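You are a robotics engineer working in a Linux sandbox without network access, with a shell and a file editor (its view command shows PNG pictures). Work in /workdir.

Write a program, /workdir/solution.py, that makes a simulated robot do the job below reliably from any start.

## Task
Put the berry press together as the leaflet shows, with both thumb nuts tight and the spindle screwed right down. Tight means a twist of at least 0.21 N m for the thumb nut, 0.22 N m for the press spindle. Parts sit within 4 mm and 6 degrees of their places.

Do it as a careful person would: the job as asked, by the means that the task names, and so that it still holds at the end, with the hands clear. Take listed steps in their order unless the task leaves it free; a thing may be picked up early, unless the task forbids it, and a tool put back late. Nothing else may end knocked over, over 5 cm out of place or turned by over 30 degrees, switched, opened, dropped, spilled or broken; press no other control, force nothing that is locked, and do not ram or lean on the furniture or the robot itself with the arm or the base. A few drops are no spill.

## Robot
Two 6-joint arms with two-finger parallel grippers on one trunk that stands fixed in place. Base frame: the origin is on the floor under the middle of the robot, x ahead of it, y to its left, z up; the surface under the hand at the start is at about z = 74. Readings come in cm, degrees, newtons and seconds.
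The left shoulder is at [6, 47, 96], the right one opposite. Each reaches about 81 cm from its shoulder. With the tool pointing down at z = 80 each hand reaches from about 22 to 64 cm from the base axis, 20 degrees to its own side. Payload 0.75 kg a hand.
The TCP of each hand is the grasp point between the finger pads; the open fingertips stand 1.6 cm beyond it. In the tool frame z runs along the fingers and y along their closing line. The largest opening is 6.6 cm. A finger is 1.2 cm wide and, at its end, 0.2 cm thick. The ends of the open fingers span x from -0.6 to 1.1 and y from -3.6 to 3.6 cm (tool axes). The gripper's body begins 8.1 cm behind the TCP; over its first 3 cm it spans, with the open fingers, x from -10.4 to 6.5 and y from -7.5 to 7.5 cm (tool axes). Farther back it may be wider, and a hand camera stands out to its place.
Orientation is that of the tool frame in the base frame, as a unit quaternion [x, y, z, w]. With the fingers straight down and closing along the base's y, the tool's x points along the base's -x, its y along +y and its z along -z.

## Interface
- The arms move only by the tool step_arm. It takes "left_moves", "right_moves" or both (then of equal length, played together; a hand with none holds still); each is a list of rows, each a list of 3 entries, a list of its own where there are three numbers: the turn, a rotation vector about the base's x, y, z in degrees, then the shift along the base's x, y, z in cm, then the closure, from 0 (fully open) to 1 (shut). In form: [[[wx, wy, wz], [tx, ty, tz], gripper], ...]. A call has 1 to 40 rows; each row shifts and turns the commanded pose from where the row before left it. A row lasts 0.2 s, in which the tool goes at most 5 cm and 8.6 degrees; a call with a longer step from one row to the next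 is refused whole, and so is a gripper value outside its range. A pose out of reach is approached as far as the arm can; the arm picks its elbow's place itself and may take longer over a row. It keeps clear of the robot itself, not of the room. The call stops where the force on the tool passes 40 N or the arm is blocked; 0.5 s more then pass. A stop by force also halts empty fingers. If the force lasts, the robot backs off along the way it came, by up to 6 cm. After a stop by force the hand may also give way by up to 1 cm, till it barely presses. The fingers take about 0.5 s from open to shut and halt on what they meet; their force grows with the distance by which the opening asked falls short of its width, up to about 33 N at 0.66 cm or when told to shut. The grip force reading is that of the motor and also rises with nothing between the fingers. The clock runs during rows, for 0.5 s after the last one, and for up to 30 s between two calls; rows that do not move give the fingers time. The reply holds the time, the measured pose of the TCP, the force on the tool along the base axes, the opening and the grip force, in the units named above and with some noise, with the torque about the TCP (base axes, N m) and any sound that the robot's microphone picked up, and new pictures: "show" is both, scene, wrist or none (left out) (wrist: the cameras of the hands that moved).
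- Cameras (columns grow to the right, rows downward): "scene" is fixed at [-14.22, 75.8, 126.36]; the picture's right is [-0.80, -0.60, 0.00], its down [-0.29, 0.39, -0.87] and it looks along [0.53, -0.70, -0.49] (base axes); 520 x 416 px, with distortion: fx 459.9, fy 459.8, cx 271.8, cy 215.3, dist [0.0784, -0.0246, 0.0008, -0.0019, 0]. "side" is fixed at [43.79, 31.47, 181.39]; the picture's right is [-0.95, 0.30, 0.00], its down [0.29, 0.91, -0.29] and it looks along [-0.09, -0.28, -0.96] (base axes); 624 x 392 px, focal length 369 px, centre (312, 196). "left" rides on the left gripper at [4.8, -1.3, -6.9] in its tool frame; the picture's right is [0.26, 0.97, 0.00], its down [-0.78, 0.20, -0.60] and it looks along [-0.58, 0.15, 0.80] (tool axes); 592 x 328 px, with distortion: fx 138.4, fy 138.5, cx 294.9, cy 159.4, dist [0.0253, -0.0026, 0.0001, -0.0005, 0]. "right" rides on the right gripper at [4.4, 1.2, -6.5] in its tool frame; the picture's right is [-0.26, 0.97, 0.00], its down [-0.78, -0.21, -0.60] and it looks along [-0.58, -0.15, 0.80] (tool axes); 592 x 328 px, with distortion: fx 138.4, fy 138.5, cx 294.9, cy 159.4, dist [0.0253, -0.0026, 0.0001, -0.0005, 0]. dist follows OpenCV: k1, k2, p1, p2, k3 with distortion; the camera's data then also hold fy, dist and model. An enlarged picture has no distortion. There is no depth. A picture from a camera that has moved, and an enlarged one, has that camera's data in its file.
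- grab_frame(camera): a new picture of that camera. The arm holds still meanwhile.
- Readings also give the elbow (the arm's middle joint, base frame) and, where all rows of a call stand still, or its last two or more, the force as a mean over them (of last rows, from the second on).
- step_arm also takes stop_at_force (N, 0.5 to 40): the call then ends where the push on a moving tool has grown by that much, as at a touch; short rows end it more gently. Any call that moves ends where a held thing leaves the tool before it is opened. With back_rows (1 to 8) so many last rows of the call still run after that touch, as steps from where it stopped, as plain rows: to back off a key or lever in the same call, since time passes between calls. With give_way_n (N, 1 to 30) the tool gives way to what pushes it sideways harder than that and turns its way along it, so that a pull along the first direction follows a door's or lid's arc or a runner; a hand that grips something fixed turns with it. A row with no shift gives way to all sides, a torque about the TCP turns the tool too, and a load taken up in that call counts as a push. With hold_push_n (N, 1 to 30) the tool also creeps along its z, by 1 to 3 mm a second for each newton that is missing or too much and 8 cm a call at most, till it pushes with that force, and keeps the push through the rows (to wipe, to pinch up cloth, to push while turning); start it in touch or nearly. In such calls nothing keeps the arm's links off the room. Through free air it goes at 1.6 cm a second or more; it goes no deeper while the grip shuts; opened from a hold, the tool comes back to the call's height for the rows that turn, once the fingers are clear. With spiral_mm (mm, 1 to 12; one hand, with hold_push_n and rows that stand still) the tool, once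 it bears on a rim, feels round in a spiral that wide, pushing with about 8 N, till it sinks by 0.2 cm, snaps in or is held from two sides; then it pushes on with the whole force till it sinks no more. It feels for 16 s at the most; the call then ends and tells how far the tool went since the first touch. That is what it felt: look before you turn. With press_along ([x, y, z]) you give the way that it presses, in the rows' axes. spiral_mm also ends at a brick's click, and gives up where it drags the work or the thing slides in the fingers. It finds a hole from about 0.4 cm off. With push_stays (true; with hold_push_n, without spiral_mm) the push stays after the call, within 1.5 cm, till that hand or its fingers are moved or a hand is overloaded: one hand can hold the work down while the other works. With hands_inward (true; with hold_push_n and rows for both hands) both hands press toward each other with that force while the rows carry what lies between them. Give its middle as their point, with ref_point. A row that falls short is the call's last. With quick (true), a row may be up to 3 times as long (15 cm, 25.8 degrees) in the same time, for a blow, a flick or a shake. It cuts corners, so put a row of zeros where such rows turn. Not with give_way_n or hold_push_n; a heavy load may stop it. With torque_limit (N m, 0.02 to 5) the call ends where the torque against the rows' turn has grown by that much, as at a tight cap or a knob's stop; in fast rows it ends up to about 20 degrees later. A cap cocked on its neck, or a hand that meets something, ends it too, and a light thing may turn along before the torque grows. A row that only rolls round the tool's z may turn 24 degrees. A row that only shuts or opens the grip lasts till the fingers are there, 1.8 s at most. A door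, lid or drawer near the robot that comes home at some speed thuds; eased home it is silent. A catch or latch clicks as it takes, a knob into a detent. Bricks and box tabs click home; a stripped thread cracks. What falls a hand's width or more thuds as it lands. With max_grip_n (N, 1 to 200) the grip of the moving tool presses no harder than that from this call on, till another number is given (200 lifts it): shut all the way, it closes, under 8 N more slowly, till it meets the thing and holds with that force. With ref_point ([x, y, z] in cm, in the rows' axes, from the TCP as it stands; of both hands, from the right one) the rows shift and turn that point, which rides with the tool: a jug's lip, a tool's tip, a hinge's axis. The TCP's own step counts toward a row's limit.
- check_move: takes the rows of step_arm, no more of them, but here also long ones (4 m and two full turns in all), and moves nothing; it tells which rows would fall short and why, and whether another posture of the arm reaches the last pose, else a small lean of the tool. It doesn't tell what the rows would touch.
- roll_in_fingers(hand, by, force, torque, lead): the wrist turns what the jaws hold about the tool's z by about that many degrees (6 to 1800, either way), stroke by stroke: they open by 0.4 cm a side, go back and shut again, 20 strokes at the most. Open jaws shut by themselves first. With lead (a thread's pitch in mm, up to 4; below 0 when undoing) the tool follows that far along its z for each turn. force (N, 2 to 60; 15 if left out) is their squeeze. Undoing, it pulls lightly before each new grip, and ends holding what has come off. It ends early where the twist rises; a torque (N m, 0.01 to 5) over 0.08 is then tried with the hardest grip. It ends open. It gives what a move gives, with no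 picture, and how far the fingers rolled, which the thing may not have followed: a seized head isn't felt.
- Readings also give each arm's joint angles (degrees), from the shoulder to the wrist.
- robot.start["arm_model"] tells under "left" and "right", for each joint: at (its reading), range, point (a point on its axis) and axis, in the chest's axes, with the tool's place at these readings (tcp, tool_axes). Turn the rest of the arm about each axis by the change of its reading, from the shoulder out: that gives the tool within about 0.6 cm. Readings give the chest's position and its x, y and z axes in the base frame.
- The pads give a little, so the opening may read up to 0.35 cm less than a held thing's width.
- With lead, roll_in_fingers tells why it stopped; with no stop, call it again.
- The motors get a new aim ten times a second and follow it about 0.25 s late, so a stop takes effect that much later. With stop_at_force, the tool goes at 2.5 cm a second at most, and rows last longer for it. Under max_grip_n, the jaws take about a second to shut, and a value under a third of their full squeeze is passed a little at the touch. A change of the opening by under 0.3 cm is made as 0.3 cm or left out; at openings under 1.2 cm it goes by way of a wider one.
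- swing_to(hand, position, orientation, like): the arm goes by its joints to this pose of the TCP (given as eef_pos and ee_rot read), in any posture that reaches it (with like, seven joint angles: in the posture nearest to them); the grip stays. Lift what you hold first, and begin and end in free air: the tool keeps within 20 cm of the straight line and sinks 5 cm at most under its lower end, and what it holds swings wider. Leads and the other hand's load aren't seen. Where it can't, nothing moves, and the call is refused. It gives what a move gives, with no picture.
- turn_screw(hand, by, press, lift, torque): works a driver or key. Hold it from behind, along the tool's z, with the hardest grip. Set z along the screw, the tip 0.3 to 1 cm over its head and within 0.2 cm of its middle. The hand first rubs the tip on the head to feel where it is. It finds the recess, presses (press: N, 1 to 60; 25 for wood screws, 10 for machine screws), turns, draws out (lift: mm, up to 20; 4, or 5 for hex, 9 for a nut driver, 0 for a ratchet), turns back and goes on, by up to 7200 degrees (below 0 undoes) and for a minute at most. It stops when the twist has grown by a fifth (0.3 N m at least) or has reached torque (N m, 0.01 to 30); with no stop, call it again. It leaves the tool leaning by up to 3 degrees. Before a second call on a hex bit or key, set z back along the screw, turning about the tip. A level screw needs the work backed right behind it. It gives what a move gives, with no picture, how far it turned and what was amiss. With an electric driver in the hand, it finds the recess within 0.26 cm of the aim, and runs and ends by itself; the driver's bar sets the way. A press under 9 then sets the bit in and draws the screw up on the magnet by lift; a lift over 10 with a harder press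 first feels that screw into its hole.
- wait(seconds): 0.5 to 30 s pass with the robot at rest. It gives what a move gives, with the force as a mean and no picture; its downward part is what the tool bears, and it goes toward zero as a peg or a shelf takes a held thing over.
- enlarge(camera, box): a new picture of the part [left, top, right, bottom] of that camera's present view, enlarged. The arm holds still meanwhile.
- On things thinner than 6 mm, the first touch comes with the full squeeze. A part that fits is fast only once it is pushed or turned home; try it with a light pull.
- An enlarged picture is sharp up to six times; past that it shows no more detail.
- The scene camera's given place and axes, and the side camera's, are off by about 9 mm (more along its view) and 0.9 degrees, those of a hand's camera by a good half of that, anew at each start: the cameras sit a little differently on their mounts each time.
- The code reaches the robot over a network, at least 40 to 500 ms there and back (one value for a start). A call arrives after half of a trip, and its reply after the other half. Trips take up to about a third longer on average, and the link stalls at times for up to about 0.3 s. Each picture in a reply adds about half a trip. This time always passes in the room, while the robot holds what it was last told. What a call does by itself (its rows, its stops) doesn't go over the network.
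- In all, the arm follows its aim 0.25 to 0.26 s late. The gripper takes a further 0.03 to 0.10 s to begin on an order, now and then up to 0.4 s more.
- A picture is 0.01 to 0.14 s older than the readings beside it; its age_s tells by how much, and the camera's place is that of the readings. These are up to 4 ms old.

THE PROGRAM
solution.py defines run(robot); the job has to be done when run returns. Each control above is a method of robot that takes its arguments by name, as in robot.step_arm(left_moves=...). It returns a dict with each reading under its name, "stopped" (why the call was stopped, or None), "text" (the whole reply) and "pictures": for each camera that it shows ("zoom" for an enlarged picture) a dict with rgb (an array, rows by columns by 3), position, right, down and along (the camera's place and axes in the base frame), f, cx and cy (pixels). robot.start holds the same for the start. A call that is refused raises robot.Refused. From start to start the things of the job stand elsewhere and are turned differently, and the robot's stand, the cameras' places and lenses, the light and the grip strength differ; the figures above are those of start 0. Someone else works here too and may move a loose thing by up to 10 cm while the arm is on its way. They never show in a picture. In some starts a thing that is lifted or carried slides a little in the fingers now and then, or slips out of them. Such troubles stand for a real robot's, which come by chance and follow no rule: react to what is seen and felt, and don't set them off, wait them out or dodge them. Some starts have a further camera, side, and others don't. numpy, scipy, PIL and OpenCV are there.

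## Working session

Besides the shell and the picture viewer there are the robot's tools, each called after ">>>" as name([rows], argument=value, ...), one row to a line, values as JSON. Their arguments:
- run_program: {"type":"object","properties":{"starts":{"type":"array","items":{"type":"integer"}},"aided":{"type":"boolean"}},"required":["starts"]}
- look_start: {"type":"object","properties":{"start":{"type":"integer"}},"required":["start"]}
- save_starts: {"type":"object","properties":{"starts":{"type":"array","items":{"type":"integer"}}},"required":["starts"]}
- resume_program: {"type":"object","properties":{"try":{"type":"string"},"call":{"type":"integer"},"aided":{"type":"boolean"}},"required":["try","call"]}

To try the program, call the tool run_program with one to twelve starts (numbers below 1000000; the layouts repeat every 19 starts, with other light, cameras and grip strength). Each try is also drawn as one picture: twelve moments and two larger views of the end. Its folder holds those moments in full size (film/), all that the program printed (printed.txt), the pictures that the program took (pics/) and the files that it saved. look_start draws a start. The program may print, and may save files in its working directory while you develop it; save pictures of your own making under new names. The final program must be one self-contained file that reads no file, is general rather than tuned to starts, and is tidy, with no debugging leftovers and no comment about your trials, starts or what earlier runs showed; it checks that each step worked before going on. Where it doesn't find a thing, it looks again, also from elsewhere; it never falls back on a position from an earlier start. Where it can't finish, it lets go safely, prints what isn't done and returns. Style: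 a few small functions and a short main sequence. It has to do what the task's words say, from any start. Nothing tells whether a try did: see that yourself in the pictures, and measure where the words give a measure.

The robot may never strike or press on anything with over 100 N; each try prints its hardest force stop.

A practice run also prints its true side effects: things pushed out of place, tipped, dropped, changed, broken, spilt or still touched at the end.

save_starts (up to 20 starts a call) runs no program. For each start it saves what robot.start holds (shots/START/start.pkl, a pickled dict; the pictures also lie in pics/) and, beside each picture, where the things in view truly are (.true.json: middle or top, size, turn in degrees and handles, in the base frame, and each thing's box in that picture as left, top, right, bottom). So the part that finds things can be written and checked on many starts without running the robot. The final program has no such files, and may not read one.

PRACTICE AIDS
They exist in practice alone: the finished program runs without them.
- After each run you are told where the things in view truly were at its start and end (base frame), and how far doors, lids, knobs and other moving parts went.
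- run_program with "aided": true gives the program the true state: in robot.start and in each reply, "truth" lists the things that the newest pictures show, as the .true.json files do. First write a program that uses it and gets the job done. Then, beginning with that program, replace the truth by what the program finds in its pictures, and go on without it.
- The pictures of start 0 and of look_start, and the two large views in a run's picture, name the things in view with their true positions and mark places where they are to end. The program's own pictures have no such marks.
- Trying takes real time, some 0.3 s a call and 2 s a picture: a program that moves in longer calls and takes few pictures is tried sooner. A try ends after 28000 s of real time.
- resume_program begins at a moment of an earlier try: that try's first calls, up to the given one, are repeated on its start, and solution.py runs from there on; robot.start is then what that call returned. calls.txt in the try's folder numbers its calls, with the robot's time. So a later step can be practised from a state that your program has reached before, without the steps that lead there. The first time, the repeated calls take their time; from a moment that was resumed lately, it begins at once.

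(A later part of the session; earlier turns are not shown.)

```bash
cd /workdir/dev; cat act.py main.py
```

```text
from see import *


# ------------------------------------------------------------------ getting about, and finding things

PARKED = np.array([0, -5, 90, 0, 80, 0.])
LOOKOUTS = [(-12, 18, 0), (-9, -14, 0), (-12, -28, 0), (4, -30, 0), (-14, -5, 0), (-8, -40, 0), (-8, 40, 0), (5, 25, 0), (10, 0, 0)]
FAINT = 0.3  # with less support than this a part isn't where it is believed to be


def park(bench, hand):
    if norm(hand.read - PARKED) > 10:
        hand.follow(route(hand, PARKED, bench.cloud(hand.load)))


def travel(bench, hand, tool):
    """Takes a hand to a pose, or to somewhat above it where it is too narrow to go there without a look. The other hand makes way."""
    park(bench, bench.hands[hand is bench.hands[0]])
    cloud, rises = bench.cloud(hand.load), np.arange(0, 9, 1.)
    tools = nudge(tool, np.outer(rises, [0, 0, 1, 0, 0, 0]))
    worth = np.minimum(clearance(hand, tools, cloud), 2) - rises / 15 - 2 * np.isinf(hand.strain(tools))
    hand.follow(route(hand, hand.joints_for(tools[worth.argmax()]), cloud))


def get_bearings(bench):
    """Calibrates each hand's camera on its fingers, and finds all cameras' places from the board."""
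    for hand in bench.hands:
        views = [hand.picture()]
        bench.calibrate(views)
        for opening in (1.5, 3.5):
            hand.open_to(opening)
            views.append(hand.picture(carry(hand.pose, grid([-1, 1.5], [-2.5, 2.5], [-3, 2]))))
        bench.calibrate(views)
        hand.open_to(WIDEST)
        bench.look(hand)
    for hand in bench.hands:
        park(bench, hand)
    bench.set_eye()
    bench.lookouts = list(LOOKOUTS)


def missing(bench):
    return [kind for kind in (HOOP, BEAM, RAM, POST, STAVE, SPINDLE, NUT) for _ in range(len(bench.seats[kind]) - sum(part.kind is kind for part in bench.parts))]


def view_from_above(bench, target, distance, slant=0):
    """Brings the nearer hand's camera over a place; returns that hand, or None if neither gets there."""
    for hand in sorted(bench.hands, key=lambda hand: norm(carry(hand.base, hand.shoulder) - target)):
        tool = viewpoint(hand, target, distance, bench.cloud(), slant)
        if tool is not None:
            travel(bench, hand, tool)
            return hand


def survey(bench):
    """Looks from one lookout after another till all parts are known."""
    while bench.lookouts and missing(bench):
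        hand = view_from_above(bench, bench.lookouts.pop(0), 30, RNG.uniform(0, 35) * bool(bench.mishaps))
        if hand:
            bench.search(hand, missing(bench))


def forget(bench, part):
    """Gives a part up as lost, to be sought around where it was last."""
    x, y, _ = part.middle
    bench.parts.remove(part)
    bench.lost.append(part)
    bench.lookouts = [(x + dx, y + dy, 0) for dx, dy in ((0, 0), (-7, 0), (7, 0), (0, -9), (0, 9))] + LOOKOUTS


# ------------------------------------------------------------------ handling

def take_hold(bench, hop):
    """Brings the fingers round the part, as the pictures show it, and shuts them, which centres and squares it."""
    def tool(back=0):
        return backed(part.kind, part.pose @ hop.grasp, back)

    hand, part, pinch = hop.hand, hop.part, shift(PAD_X, 0, 1)
    height = hover_height(part.kind, part.pose, tool())
    if hand.opening > hop.width + PLAY + 0.3:
        hand.open_to(hop.width + PLAY)
    travel(bench, hand, tool(height))
    if hand.opening < hop.width + PLAY - 0.15:
        hand.open_to(hop.width + PLAY)
    fixed = hop.source.rise or part.seat
    part.loosen(spread(0.05 if fixed else 0.25, 1))
    for _ in range(3):
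        if bench.look(hand, part) < (FAINT if fixed else max(FAINT, 0.62 - 0.12 * bench.mishaps)) and part is not bench.base:
            forget(bench, part)
            raise Mishap(f'the {part.kind.name} is not where it was')
        if part.strayed_from(hop.source.pose) > 2:
            raise Mishap(f'the {part.kind.name} lies otherwise than planned')
        off = hand.off(tool(height))
        hand.move(tool(height), 0.25)
        if off < 1.2:
            break
    hand.hop = hop
    hand.move(tool(), 0.2, pace=0.8)
    hand.open_to(0, tool())
    if abs(hand.opening - hop.width + 0.15) > 0.35:
        raise Mishap(f'the fingers missed the {part.kind.name}')
    x, _, z, _, swing, _ = gap(shift(), inv(hand.pose @ pinch) @ tool() @ pinch)
    return pinch @ shift(x, 0, z) @ ry(swing) @ inv(hop.grasp @ pinch)


def pick_up(bench, hop):
    hand, part = hop.hand, hop.part
    hand.hold, hand.load, part.doubt = take_hold(bench, hop), part, 0
    part.loosen(spread((0.15, 0.05, 0.15), (2, 2, 1.5), inv(hand.hold) @ shift(PAD_X, 0, 1)))
    hand.follow(hand.line(shift(z=hop.source.rise + 2) @ hand.pose, pace=0.8), free=not hop.source.rise)


def let_go(hand):
    """Opens the fingers and takes them clear."""
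    hop, hand.hop, hand.load = hand.hop, None, None
    hand.open_to(max(hop.width + PLAY, hand.opening))
    hand.follow(hand.line(backed(hop.part.kind, hand.pose, hover_height(hop.part.kind, hop.part.pose, hand.pose)), pace=0.8))


def watch_load(bench, hop):
    """Finds how the load lies in the fingers, and where its spot is."""
    hand, part = hop.hand, hop.part
    part.loosen(spread((0.1, 0.02, 0.1), (0.7, 2, 0.5), inv(hand.hold) @ shift(PAD_X, 0, 1)))
    bench.look(hand, part, carry(shift(z=hop.spot.rise) @ hop.spot.pose @ hop.turn, part.kind.model.corners * [1.3, 1.3, 0]))
    slid = gap(hop.grasp, inv(hand.hold))
    if (norm(slid[:3]) > 0.9 or norm(slid[3:]) > 10) and heights(hop)[1] > 0.33:
        hand.hop = hop._replace(grasp=inv(hand.hold))
        raise Mishap(f'the {part.kind.name} has slid in the fingers')


def heights(hop):
    """How far the lowest and the highest edge of the part's foot are over its spot."""
    over = (carry(hop.part.pose, hop.part.kind.foot) - carry(hop.spot.pose @ hop.turn, hop.part.kind.foot))[:, 2]
    return over.min(), over.max()


def sink(hand, bottom, step):
    """Goes down onto a pose in steps, so short that it never presses hard, till it is there or the load is held up."""
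    while (before := hand.pose[2, 3] - bottom[2, 3]) > -0.1:
        wanted = min(step, max(before + 0.3, 0.6))
        hand.follow(hand.line(shift(z=before - wanted) @ bottom, pace=0.5), free=False)
        if before - hand.pose[2, 3] + bottom[2, 3] < 0.35 * wanted or hand.force[2] > 12:
            break


def wiggle_down(hand, bottom):
    """Presses the load lightly on toward a pose, leading it round in small circles, so that it gets past an edge."""
    k, height = np.arange(1, 21)[:, None], hand.pose[2, 3] - bottom[2, 3]
    steps = np.cos(2 * np.pi * (k + [0, 1.25, 0, 0, 0, 0]) / [5, 5, 1, 1, 1, 7]) * [0.35, 0.35, 0, 0, 0, 1.8] * np.minimum(np.minimum(k / 5, 1), (20 - k) / 3)
    steps[:, 2:3] = height - min(1.7, height + 0.5) * np.minimum(k / 12, 1)
    hand.follow(hand.joints_for(nudge(bottom @ hand.hold, steps) @ inv(hand.hold)), free=False)


def lift_off(hop, height):
    """Lifts the load, if it is at its spot, till its foot is this far over that."""
    if norm((hop.part.pose - hop.spot.pose)[:2, 3]) < 3:
        hop.hand.follow(hop.hand.line(shift(z=max(height - heights(hop)[0], 0)) @ hop.hand.pose, pace=0.6), free=False)


def lower(bench, hop):
    """Lowers the load onto its spot. Where it is held up within, it is wiggled; where on the brim, it is lifted and aimed anew."""
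    def tool(height, aside=(0, 0)):
        return shift(*aside, height) @ hop.spot.pose @ hop.turn @ inv(hand.hold)

    hand, rise = hop.hand, hop.spot.rise
    travel(bench, hand, tool(rise + 4))
    watch_load(bench, hop)
    for attempt in range(6):
        aside, step = RNG.standard_normal(2) * 0.025 * min(attempt, 4), np.clip(rise / 4, 0.8, 2)
        if heights(hop)[0] > rise:
            hand.move(tool(rise + 1.1), 0.25)
            watch_load(bench, hop)
            hand.move(tool(rise + 0.45, aside), 0.09 if rise else 0.3, pace=0.5)
            hand.follow(hand.line(tool(rise - 0.4, aside), pace=0.4), free=False)
        sink(hand, tool(0, aside), step)
        if 0.3 < heights(hop)[1] < rise - 0.6:
            wiggle_down(hand, tool(0))
            sink(hand, tool(0), step)
        bench.base.loosen(sliding(0.1))
        watch_load(bench, hop)
        low, high = heights(hop)
        if high < 0.33:
            return
        lift_off(hop, rise + 1 if high > rise - 0.6 else low + 0.8 * (attempt % 2))
    raise Mishap(f'the {hop.part.kind.name} does not go down')


def put_down(bench, hop):
    """Lowers the load, lets it go, and looks where it has come to rest."""
    hand, part = hop.hand, hop.part
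    hand.hop = hop
    lower(bench, hop)
    let_go(hand)
    part.pose, part.doubt = hop.spot.pose @ hop.turn, 0
    part.loosen(spread((0.1, 0.1, 0.2), 2))
    if bench.look(hand, part) < FAINT:
        forget(bench, part)


def put_away(bench, hop):
    """Puts down a load after a mishap: at first where it was to go, else on a free spot, at the worst just as it hangs."""
    part, cloud = hop.part, bench.cloud(hop.part)
    lift_off(hop, hop.spot.rise + 2)
    hanging = part.kind.grounded(shift(*-part.pose[:3, 3]) @ part.pose)
    onward = bench.mishaps < 3 and plan_onward(bench, hop, [hop.spot])
    onward = onward or plan_onward(bench, hop, parking(bench, part, cloud)) or plan_onward(bench, hop, free_places(bench, part.kind, hanging, cloud))
    put_down(bench, onward or hop._replace(spot=hop.source, turn=shift()))


def free_hands(bench):
    """After a mishap: gives up what fell, puts down what is still held, and takes the fingers clear."""
    for hand in bench.hands:
        hop = hand.hop
        if hand.load and hand.opening < hop.width - 0.55:
            if hop.spot and norm((hop.part.pose - hop.spot.pose)[:2, 3]) < 1.5:
                hop.part.pose = hop.spot.pose @ hop.turn
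            forget(bench, hop.part)
        elif hand.load and hop.spot:
            put_away(bench, hop)
        if hand.hop:
            let_go(hand)


# ------------------------------------------------------------------ the steps of the job; each is repeated till it tells that it is done

def shift_part(bench, parts, goals):
    """Makes the first hop of the way of one of these parts to one of the goals."""
    hop = plan(bench, parts, goals, whim=min(bench.mishaps, 3))
    if not hop:
        raise Mishap(f'no grasp is found for the {parts[0].kind.name}')
    pick_up(bench, hop)
    put_down(bench, hop)


def set_aside(bench, part, way=np.zeros((0, 2))):
    """Moves a part to a free place. A beam on its side is let go half turned back, so that it comes to lie flat."""
    rest = BEAM.grounded(ry(45)) if part.kind is BEAM and lean(part.pose) > 60 else part.kind.parks[0][0]
    shift_part(bench, [part], free_places(bench, part.kind, rest, np.vstack([bench.cloud(part), np.c_[way, np.ones(len(way))]])))


def make_room(bench):
    """Clears the base's way."""
    _, blockers, swept = way_in(bench)
    if blockers:
        set_aside(bench, blockers[0], swept)
    return not blockers


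def slide_base(bench, place, within):
    """Pulls or pushes the base toward a place."""
    base = bench.base
    if norm(place - base.pose[:2, 3]) < within:
        return True
    hop, way = plan_slide(bench, place)
    if not hop:
        raise Mishap('no grasp is found for the base')
    take_hold(bench, hop)
    start = hop.hand.pose
    hop.hand.haul(way)
    bench.adjust(base, np.r_[carry(inv(base.pose), hop.hand.pose[:3, 3]) - carry(inv(base.pose), start[:3, 3]), 0, 0, 0] * [1, 1, 0, 0, 0, 0])
    base.stray = np.zeros(6)
    base.loosen(sliding(0.7))
    let_go(hop.hand)
    bench.look(hop.hand, base)


def fill(bench, kind, seat):
    """Brings a part of this kind into its seat."""
    parts = bench.loose(kind)
    for part in parts:
        step = gap(seat.pose, kind.nearest(part.pose, seat.pose) if seat.turns is None else part.pose)
        if norm(step[:2]) < 0.35 and -3 < step[2] < 0.35 and norm(step[3:5 + (seat.turns is None)]) < 5:
            part.seat = seat
            return True
    if not parts:
        bench.lookouts = list(LOOKOUTS)
        raise Mishap(f'no {kind.name} is to be seen')
    if kind is BEAM and lean(parts[0].pose) > 60:
        set_aside(bench, parts[0])
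    else:
        shift_part(bench, parts, [seat])


def turn_once(bench, part):
    """One clockwise stroke on a nut or the spindle. Tells after how many degrees the twist stopped it, if it did."""
    hop, angle = plan_stroke(bench, part)
    if not hop:
        raise Mishap(f'no grasp is found to turn the {part.kind.name}')
    hand, (pitch, end) = hop.hand, THREADS[part.kind]
    hand.hold, hand.load = take_hold(bench, hop), part
    pace = 7.5 if part.pose[2, 3] > end + 0.25 else 5
    hand.carry_load()
    start, axis = hand.pose, shift(*part.pose[:3, 3])
    tools = [axis @ shift(z=-pitch * a / 360) @ rz(-a) @ inv(axis) @ start for a in np.r_[2, np.arange(pace, angle + 1, pace)]]
    stopped = hand.follow(hand.joints_for(np.array(tools)), free=False, torque_limit=0.33)
    turned = (10 - heading(hand.pose @ inv(start))) % 360 - 10
    let_go(hand)
    part.loosen(spread(0.1, (1, 1, 5)))
    bench.base.loosen(sliding(0.15))
    return turned if stopped else None


def tighten(bench, kind, seat, stops):
    """Turns on till the part is right down, and two strokes in a row have ended at the twist's limit, the second at once."""
    part = next((part for part in bench.parts if part.seat is seat), None)
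    if not part:
        fill(bench, kind, seat)
        return False
    stops.append(turn_once(bench, part))
    return len(stops) > 1 and None not in stops[-2:] and stops[-1] < 40 and part.pose[2, 3] < THREADS[kind][1] + 0.3


def persist(bench, step, *args):
    bench.mishaps = 0
    for _ in range(45):
        try:
            free_hands(bench)
            survey(bench)
            if step(bench, *args):
                return True
        except Mishap as mishap:
            bench.mishaps += 1
            print('Trying again:', mishap)
            if bench.mishaps > 7:
                break
    return False
from act import *


# ------------------------------------------------------------------ the job

def steps(bench):
    """What is to be done, in the leaflet's order: each step's name, function and arguments."""
    yield 'clearing the way for the base', make_room
    for stop in way_in(bench)[0]:
        yield 'drawing the base within reach', slide_base, stop, 1.2
    for kind in SEATS:
        for seat in filling_order(bench, kind):
            yield f'fitting a {kind.name}', fill, kind, seat
            if kind in THREADS:
                yield f'tightening a {kind.name}', tighten, kind, seat, []
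    yield 'pushing the base back to its place', slide_base, np.zeros(2), 4


def withdraw(bench):
    """Puts down whatever is held, and takes both hands away."""
    for _ in range(4):
        try:
            free_hands(bench)
            for hand in bench.hands:
                park(bench, hand)
            return
        except Mishap as mishap:
            print('While withdrawing:', mishap)
    for hand in bench.hands:
        hand.open_to(WIDEST)


def run(robot):
    bench = Bench(robot)
    get_bearings(bench)
    failed = next((name for name, *step in steps(bench) if not persist(bench, *step)), None)
    withdraw(bench)
    print(f'Not done: {failed}, and all that comes after it.' if failed else 'The press is put together.')
```

```bash
cd /workdir/dev; cat lab.py job.py; cat ../full.sh ../rs.sh ../build.sh 2>/dev/null; ls ..; cat sub.py; cat offl2.py; cat o16.py o15.py
```

```text
from main import *
import pickle,time,os,sys,functools,traceback
np.set_printoptions(precision=2,suppress=True,linewidth=220)
KINDS={k.name:k for k in [*SEATS,BASE]}; KIND={'oak stave':STAVE,'basket hoop':HOOP,'press ram':RAM,'hollow post':POST,'press beam':BEAM,'thumb nut':NUT,'press spindle':SPINDLE}
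BASES={0:(45,7),7:(45,7),10:(45,7),1:(45,2),11:(45,2),2:(50,-8),3:(40,-8),15:(40,-8),4:(40,2),5:(40,2),8:(40,2),6:(55,-3),9:(45,-13),16:(45,-13),12:(45,-3),13:(45,-3),14:(55,2),17:(55,2),18:(45,-8)}
class L: n=0; t=0; truth=[]; robot=None; bench=None; k=0; f=None; start=0; last={}
def log(*a):
    if L.f is None: L.f=open('log.txt','a')
    print(f'[{L.n} {L.t:.0f}s]',*a,file=L.f,flush=True)
class Rec:
    def __init__(s,robot):
        s.r=robot; s.start=robot.start; s.Refused=robot.Refused; L.robot=s; L.truth=robot.start.get('truth',[])
        L.start=int(os.getcwd().split('start')[-1])
    def __getattr__(s,n):
        f=getattr(s.r,n)
        def g(**k):
            r=f(**k); L.n+=1; L.t=r.get('t',L.t); L.truth=r.get('truth') or L.truth
            if 't' in r: L.last=r
            if r.get('stopped'): log('STOPPED',r['stopped'])
            for line in r.get('text','').split('\n'):
                if 'sound' in line.lower() or 'heard' in line.lower(): log('SOUND',line)
            return r
        return g
def true_of(part):
    T=L.truth['things'] if isinstance(L.truth,dict) else L.truth
    c=[(np.array(t['centre'])-[*BASES[L.start%19],75.2]-part.middle,t) for t in T if KIND.get(t['name']) is part.kind and 'centre' in t]
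    if not c: return ''
    d,t=min(c,key=lambda x:norm(x[0])); return f"true-est {d} tilt {t['tilt']} yaw {t['yaw']}"
class Pk(pickle.Pickler):
    def persistent_id(s,o):
        if isinstance(o,Kind): return ('kind',o.name)
        if o is L.robot and o is not None: return ('robot',)
class Up(pickle.Unpickler):
    def persistent_load(s,p): return KINDS[p[1]] if p[0]=='kind' else L.robot
    def find_class(s,m,n): return globals()[n] if n in globals() and not m.startswith(('numpy','scipy')) else super().find_class(m,n)
class Box: pass
def dump(o,name):
    mod=sys.modules.setdefault(Bench.__module__,Box())
    for c in (Bench,Eye,Hand,Part,View,Spot,Hop,Edges): setattr(mod,c.__name__,c)
    with open(name,'wb') as f: Pk(f).dump(o)
def load(name): return Up(open(name,'rb')).load()
def checkpoint(bench,*more): dump((L.n,bench,*more),f'ck{L.n}.pkl'); log('CHECKPOINT')
def draw(bench,view,wanted=None,s=1):
    sc=bench.scene(view); e=view.outline(sc,wanted if wanted is not None else range(1,len(GROUND)+len(bench.parts)+2),4)
    im=cv2.resize(np.clip(view.rgb,0,255).astype(np.uint8),None,fx=s,fy=s,interpolation=cv2.INTER_CUBIC)
    if len(e.point):
        _,miss,w=view.match(e,4)
        for p,m,ww in zip((view.project(e.point)+.5)*s-.5,miss,w):
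            cv2.circle(im,(int(round(p[0])),int(round(p[1]))),1 if s>1 or view.f[0]>200 else 0,(0,255,0) if abs(m)<max(1.2,view.f[0]/250) and ww>.3 else (255,0,0),-1)
    return im
def wrap(owner,name,after=None,before=None):
    f=globals()[name] if owner is None else getattr(owner,name)
    @functools.wraps(f)
    def g(*a,**k):
        pre=before(*a,**k) if before else None
        r=f(*a,**k)
        if after: after(r,pre,*a,**k)
        return r
    if owner is None: globals()[name]=g
    else: setattr(owner,name,g)
SEEN=[]
def snap(bench,tag=''):
    os.makedirs('ov',exist_ok=True)
    if SEEN:
        im=np.hstack([cv2.resize(x,(x.shape[1]*328//x.shape[0],328),interpolation=cv2.INTER_AREA) for x in (draw(bench,v) for v in SEEN[-3:])]); cv2.putText(im,f'{L.n} {tag}',(5,322),0,.5,(255,255,0),1)
        cv2.imwrite(f'ov/{L.n:04d}.jpg',im[...,::-1])
    SEEN.clear()
def slim(v):
    import copy
    w=copy.copy(v); w.maps={}; w.rgb=np.clip(v.rgb+.5,0,255).astype(np.uint8); return w
def keep(bench,views,*more):
    os.makedirs('st',exist_ok=True)
    for h in (*bench.hands,bench.eye): h.lens.rgb=None; h.lens.valid=None
    dump((bench,[slim(v) for v in views],*more),f'st/{L.n:04d}.pkl')
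def restore(name):
    b,views,*more=load(name)
    for v in views: v.rgb=v.rgb.astype(np.float32)
    return (b,views,*more)
def instrument():
    for c in Hand,Eye: wrap(c,'picture',lambda r,pre,*a,**k:SEEN.append(r))
    wrap(Bench,'set_eye',lambda r,pre,b:(log(f'eye q{r:.2f}',gap(pre,b.eye.pose),gap(shift(),b.base.pose)),keep(b,SEEN[-3:]),snap(b)),lambda b:b.eye.pose)
    def looked(r,pre,b,hand,part=None,*a,**k):
        if not part: r=0
        log(f'look {hand.side[0]} b{b.bearing:.2f} q{r:.2f} hand',gap(pre[0],hand.pose),*([part.kind.name,gap(pre[1],part.pose),'at',part.middle,f'lean {lean(part.pose):.1f}',true_of(part)] if part else []),'base',gap(shift(),b.base.pose)[[0,1,5]])
        keep(b,SEEN[-3:],b.parts.index(part) if part else None); snap(b,f'q{r:.2f}')
    wrap(Bench,'look',looked,lambda b,hand,part=None,*a,**k:(hand.pose,part.pose if part else None))
    def ident(r,pre,b,views,kind):
        view=views[0]
        if r[1] is None or len(views)<2: return
        log(f'identify {kind.name} q{r[0]:.2f}',r[1].middle,f'lean {lean(r[1].pose):.0f}',true_of(r[1])); keep(b,views,kind)
        b.parts.append(r[1]); os.makedirs('ov',exist_ok=True); cv2.imwrite(f'ov/{L.n:04d}i.jpg',np.hstack([cv2.resize(x,(x.shape[1]*328//x.shape[0],328)) for x in (draw(b,v,[b.index(r[1])]) for v in views)])[...,::-1]); b.parts.pop()
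    wrap(Bench,'identify',ident)
    wrap(Bench,'pin',lambda r,pre,b,t,v,w,wi,en:log(f'pin {t.side if t in b.hands else t.kind.name} q{r:.2f}',gap(pre,t.pose)) if wi and (r<.35 or norm(gap(pre,t.pose)[:3])>1) else 0,lambda b,t,*a:t.pose)
    def fol(r,pre,h,path,*a,**k):
        log(f'  follow {len(path)} miss',gap(h.tool_at(path[-1]),h.pose),'F',h.force.round(1),'M',h.torque,'lead',h.lead[1:3],*(['foot',h.load.pose[:3,3]] if h.load else []))
    wrap(Hand,'follow',fol)
    wrap(Hand,'haul',lambda r,pre,h,way:log('HAUL',way,gap(pre,h.pose),'F',h.force.round(1),h.opening),lambda h,*a:h.pose)
    wrap(Hand,'send',lambda r,pre,h,rows,*a,**k:log('   send',h.pose[:3,3],'F',h.force.round(1),h.opening) if len(rows)==3 else 0)
    wrap(Hand,'open_to',lambda r,pre,h,o,*a,**k:log(f'  open {o:.2f} -> {h.opening} F{L.last[h.side+"_grasp_force"]}',gap(pre,h.pose)),lambda h,*a,**k:h.pose)
    def planned(r,pre,b,parts,goals,*a,**k):
        log('PLAN',parts[0].kind.name,*((r.part.middle,r.hand.side,r.width,f'tilt {180-lean(r.part.pose@r.grasp):.0f}>{180-lean((r.spot.pose@r.turn)@r.grasp):.0f} to',(r.spot.pose@r.turn)[:3,3],r.hand.joints_for((r.spot.pose@r.turn)@r.grasp).round()) if r else ['NONE']))
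    wrap(None,'plan',planned)
    wrap(None,'plan_stroke',lambda r,pre,b,p:log('STROKE',p.kind.name,p.pose[:3,3],r[1],*([r[0].hand.side,f'tilt {180-lean(r[0].grasp):.0f}'] if r[0] else [])))
    wrap(None,'turn_once',lambda r,pre,b,p:log('TURNED',r))
    wrap(None,'forget',lambda r,pre,b,p:log('FORGET',p.kind.name,p.middle,true_of(p)))
    wrap(None,'persist',lambda r,pre,b,step,*a,**k:(log('DONE' if r else 'FAILED',step.__name__,getattr(a[0],'name',getattr(getattr(a[0],'kind',0),'name','')) if a else '',f'mishaps {b.mishaps} cpu {time.process_time():.0f}'),checkpoint(b)))
    init=Mishap.__init__
    Mishap.__init__=lambda s,*a:(init(s,*a),log('MISHAP',*a))[0]
def resume(robot,path):
    Rec(robot); L.n,*r=load('/workdir/runs/'+path); return r
def guarded(f):
    @functools.wraps(f)
    def g(robot):
        instrument()
        try: f(robot)
        except SystemExit: pass
        except Exception: t=traceback.format_exc(); log(t); print('CRASH',t[-350:])
    return g
def job(bench,fresh=True):
    begun=any(p.seat for p in bench.parts); moved=norm(bench.base.pose[:2,3])>1
    for name,step,*a in steps(bench):
        if not fresh:
            if step is make_room and (begun or moved) or name.startswith('drawing') and begun: continue
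            if step is fill and any(p.seat is a[1] for p in bench.parts): continue
            if step is tighten and a[0] is NUT and sum(p.kind is NUT and bool(p.seat) for p in bench.parts)==2 and all(p.pose[2,3]<15.15 for p in bench.parts if p.kind is NUT): continue
        if step is fill and a[0].name==UNTIL: return 'until'
        if not persist(bench,step,*a): return name
#!/bin/bash
cd /workdir; ./build.sh core.py world.py arm.py plan.py see.py act.py main.py lab.py job.py e8.py && python solution.py && echo built
#!/bin/bash
# rs.sh RUN N [until] : build a resuming solution
cat > /workdir/dev/er.py <<P
UNTIL='$3'
@guarded
def run(robot):
    bench,*_=resume(robot,'$1/ck$2.pkl')
    print('left:',job(bench,False))
    withdraw(bench)
P
cd /workdir; ./build.sh core.py world.py arm.py plan.py see.py act.py main.py lab.py job.py er.py && python solution.py
#!/bin/bash
# usage: build.sh file1 file2 ... -> solution.py
( echo "import os; os.environ['OMP_NUM_THREADS']=os.environ['OPENBLAS_NUM_THREADS']='1'"; for f in "$@"; do grep -v -E '^from (vis|kin2|geo|base0|core|world|arm|plan|see|act|lab|main) import' dev/$f; done ) > solution.py
bm.sh
build.sh
dev
dev_bak_0100
dev_bak_0330
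full.sh
lg.sh
lm.sh
m.sh
pics
rs.sh
runs
shots
solution.py
start0
def sub(f,a,b):
    s=open('/workdir/dev/'+f).read(); assert s.count(a)==1,(f,a,s.count(a)); open('/workdir/dev/'+f,'w').write(s.replace(a,b))
import os; os.environ['OMP_NUM_THREADS']=os.environ['OPENBLAS_NUM_THREADS']='1'
from offl import *
from see import *
class Fake:
    def __init__(s,n): s.start=pickle.load(open(f'/workdir/shots/{n}/start.pkl','rb'))
def parts_of(s):
    out=[Part(BASE,shift(),0)]
    for t in truth(s):
        k=KIND[t['name']]; c=np.array(t['centre'])-[*B[s],75.2]; R=rz(t['yaw']+(90 if k in(HOOP,BEAM) else 0))
        if k is SPINDLE and t['tilt']: R=R@rx(t['tilt'])
        elif t['tilt']: R=(rx(t['tilt']*-np.sign(c[1])) if abs(c[1])>38 else ry(-t['tilt']))@R
        out.append(Part(k,shift(*c)@R@shift(*-k.model.middle),0))
    return out
def bench_of(s):
    b=Bench.__new__(Bench); base=shift(-B[s][0],-B[s][1],-75.2); b.hands=[Hand(Fake(s),h,base) for h in('left','right')]; b.parts=parts_of(s); b.base=b.parts[0]
    b.seats={kind: [Spot(place, rise, on=b.base, turns=ANY_WAY if kind is SPINDLE else None) for place in places] for kind, (places, rise) in SEATS.items()}
    return b
def tell(hop):
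    if hop is None: return ' NONE'
    part=hop.part; u,v=part.pose@hop.grasp,(hop.spot.pose@hop.turn)@hop.grasp; q=hop.hand.joints_for(v)
    return f" {hop.hand.side[0].upper()}{hop.width*10:.0f}/{180-lean(u):.0f}"+(f">{180-lean(v):.0f}" if abs(lean(u)-lean(v))>3 else '')+(f"e{q[2]:.0f}" if q[2]<33 else '')+(f"p{q[4]:.0f}" if q[4]<25 else '')
if __name__=='__main__':
 only=[a for a in sys.argv[1:] if not a.isdigit()]
 for s in (int(a) for a in sys.argv[1:] if a.isdigit()):
    t0=time.time(); b=bench_of(s); stops,blockers,way=way_in(b); line=f'{s} {B[s]} {stops[0]} {stops[1]}'
    for p in blockers:
        hop=plan(b,[p],free_places(b,p.kind,p.kind.parks[0][0] if lean(p.pose)<60 or p.kind is not BEAM else BEAM.grounded(ry(45)),np.vstack([b.cloud(p),np.c_[way,np.ones(len(way))]]),0)); line+=' '+p.kind.name+tell(hop)
        if hop: p.pose=hop.spot.pose@hop.turn
    def slide(place,within):
        t=''
        for _ in range(6):
            if norm(place-b.base.pose[:2,3])<within: break
            hop,w=plan_slide(b,place); t+=tell(hop)+f'{w[:2]}'
            if not hop: break
            for p in b.riders(b.base): p.pose=shift(*w)@p.pose
        return t
    line+=' BASE'+slide(stops[0],1)+slide(stops[1],1)
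    for kind,seats in b.seats.items():
        if not only or kind.name in only:
          line+=f' {kind.name.upper()}:'
          for seat in filling_order(b,kind):
            for n in range(5):
              parts=b.loose(kind); goals=[seat]
              if kind is BEAM and lean(parts[0].pose)>60: goals=free_places(b,BEAM,BEAM.grounded(ry(45)),b.cloud(*parts),0)
              hop=plan(b,parts,goals); line+=tell(hop)
              if hop is None: break
              part=hop.part; part.pose=(hop.spot.pose@hop.turn)
              if hop.spot is seat: part.seat=hop.spot; line+=f'#{seats.index(hop.spot)}'; break
              elif hop.spot in goals: part.pose=shift(*part.middle[:2])@rz(np.degrees(np.arctan2(-part.pose[0,1],part.pose[1,1])))
        for x,p in zip([x for x in seats if not any(p.seat is x for p in b.parts)],b.loose(kind)): p.seat,p.pose=x,x.pose
    line+=' BACK'+slide(np.zeros(2),4)
    print(line,f'{time.time()-t0:.0f}s',flush=True)
import sys; from lab import *
n,b,*_=load('/workdir/runs/'+sys.argv[1]); kind=KINDS[sys.argv[2]]; seat=b.seats[kind][0]; part=b.loose(kind)[0]
for h in b.hands:
    c,t=grasp_costs(h,kind,seat,b.cloud(part)); c0,_=grasp_costs(h,kind,Spot(part.pose),b.cloud(part))
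    print(h.side,'seat',[(float(kind.widths[g]),int(180-lean(kind.grasps[g])),round(float(c[g]),1)) for g in np.flatnonzero(np.isfinite(c))])
    print(h.side,'source',[(float(kind.widths[g]),int(180-lean(kind.grasps[g])),round(float(c0[g]),1)) for g in np.flatnonzero(np.isfinite(c0))])
for k in range(5):
    hop=plan(b,[part],[seat]); 
    if not hop: break
    part.pose=hop.spot.pose@hop.turn; print(hop.hand.side,hop.width,part.middle,heading(part.pose@rx(-90)))
    if hop.spot is seat: break
import sys; from lab import *
for a in sys.argv[2:]:
    b,v,i=restore(f'/workdir/runs/{sys.argv[1]}/st/{int(a):04d}.pkl'); p=b.parts[i]; p0=p.pose; p.loosen(spread(.1,1))
    b.settle(v,[b.index(p)],[p]); print(a,p.kind.name,[round(b.support(x,[b.index(p)]),2) for x in v],gap(p0,p.pose))
```

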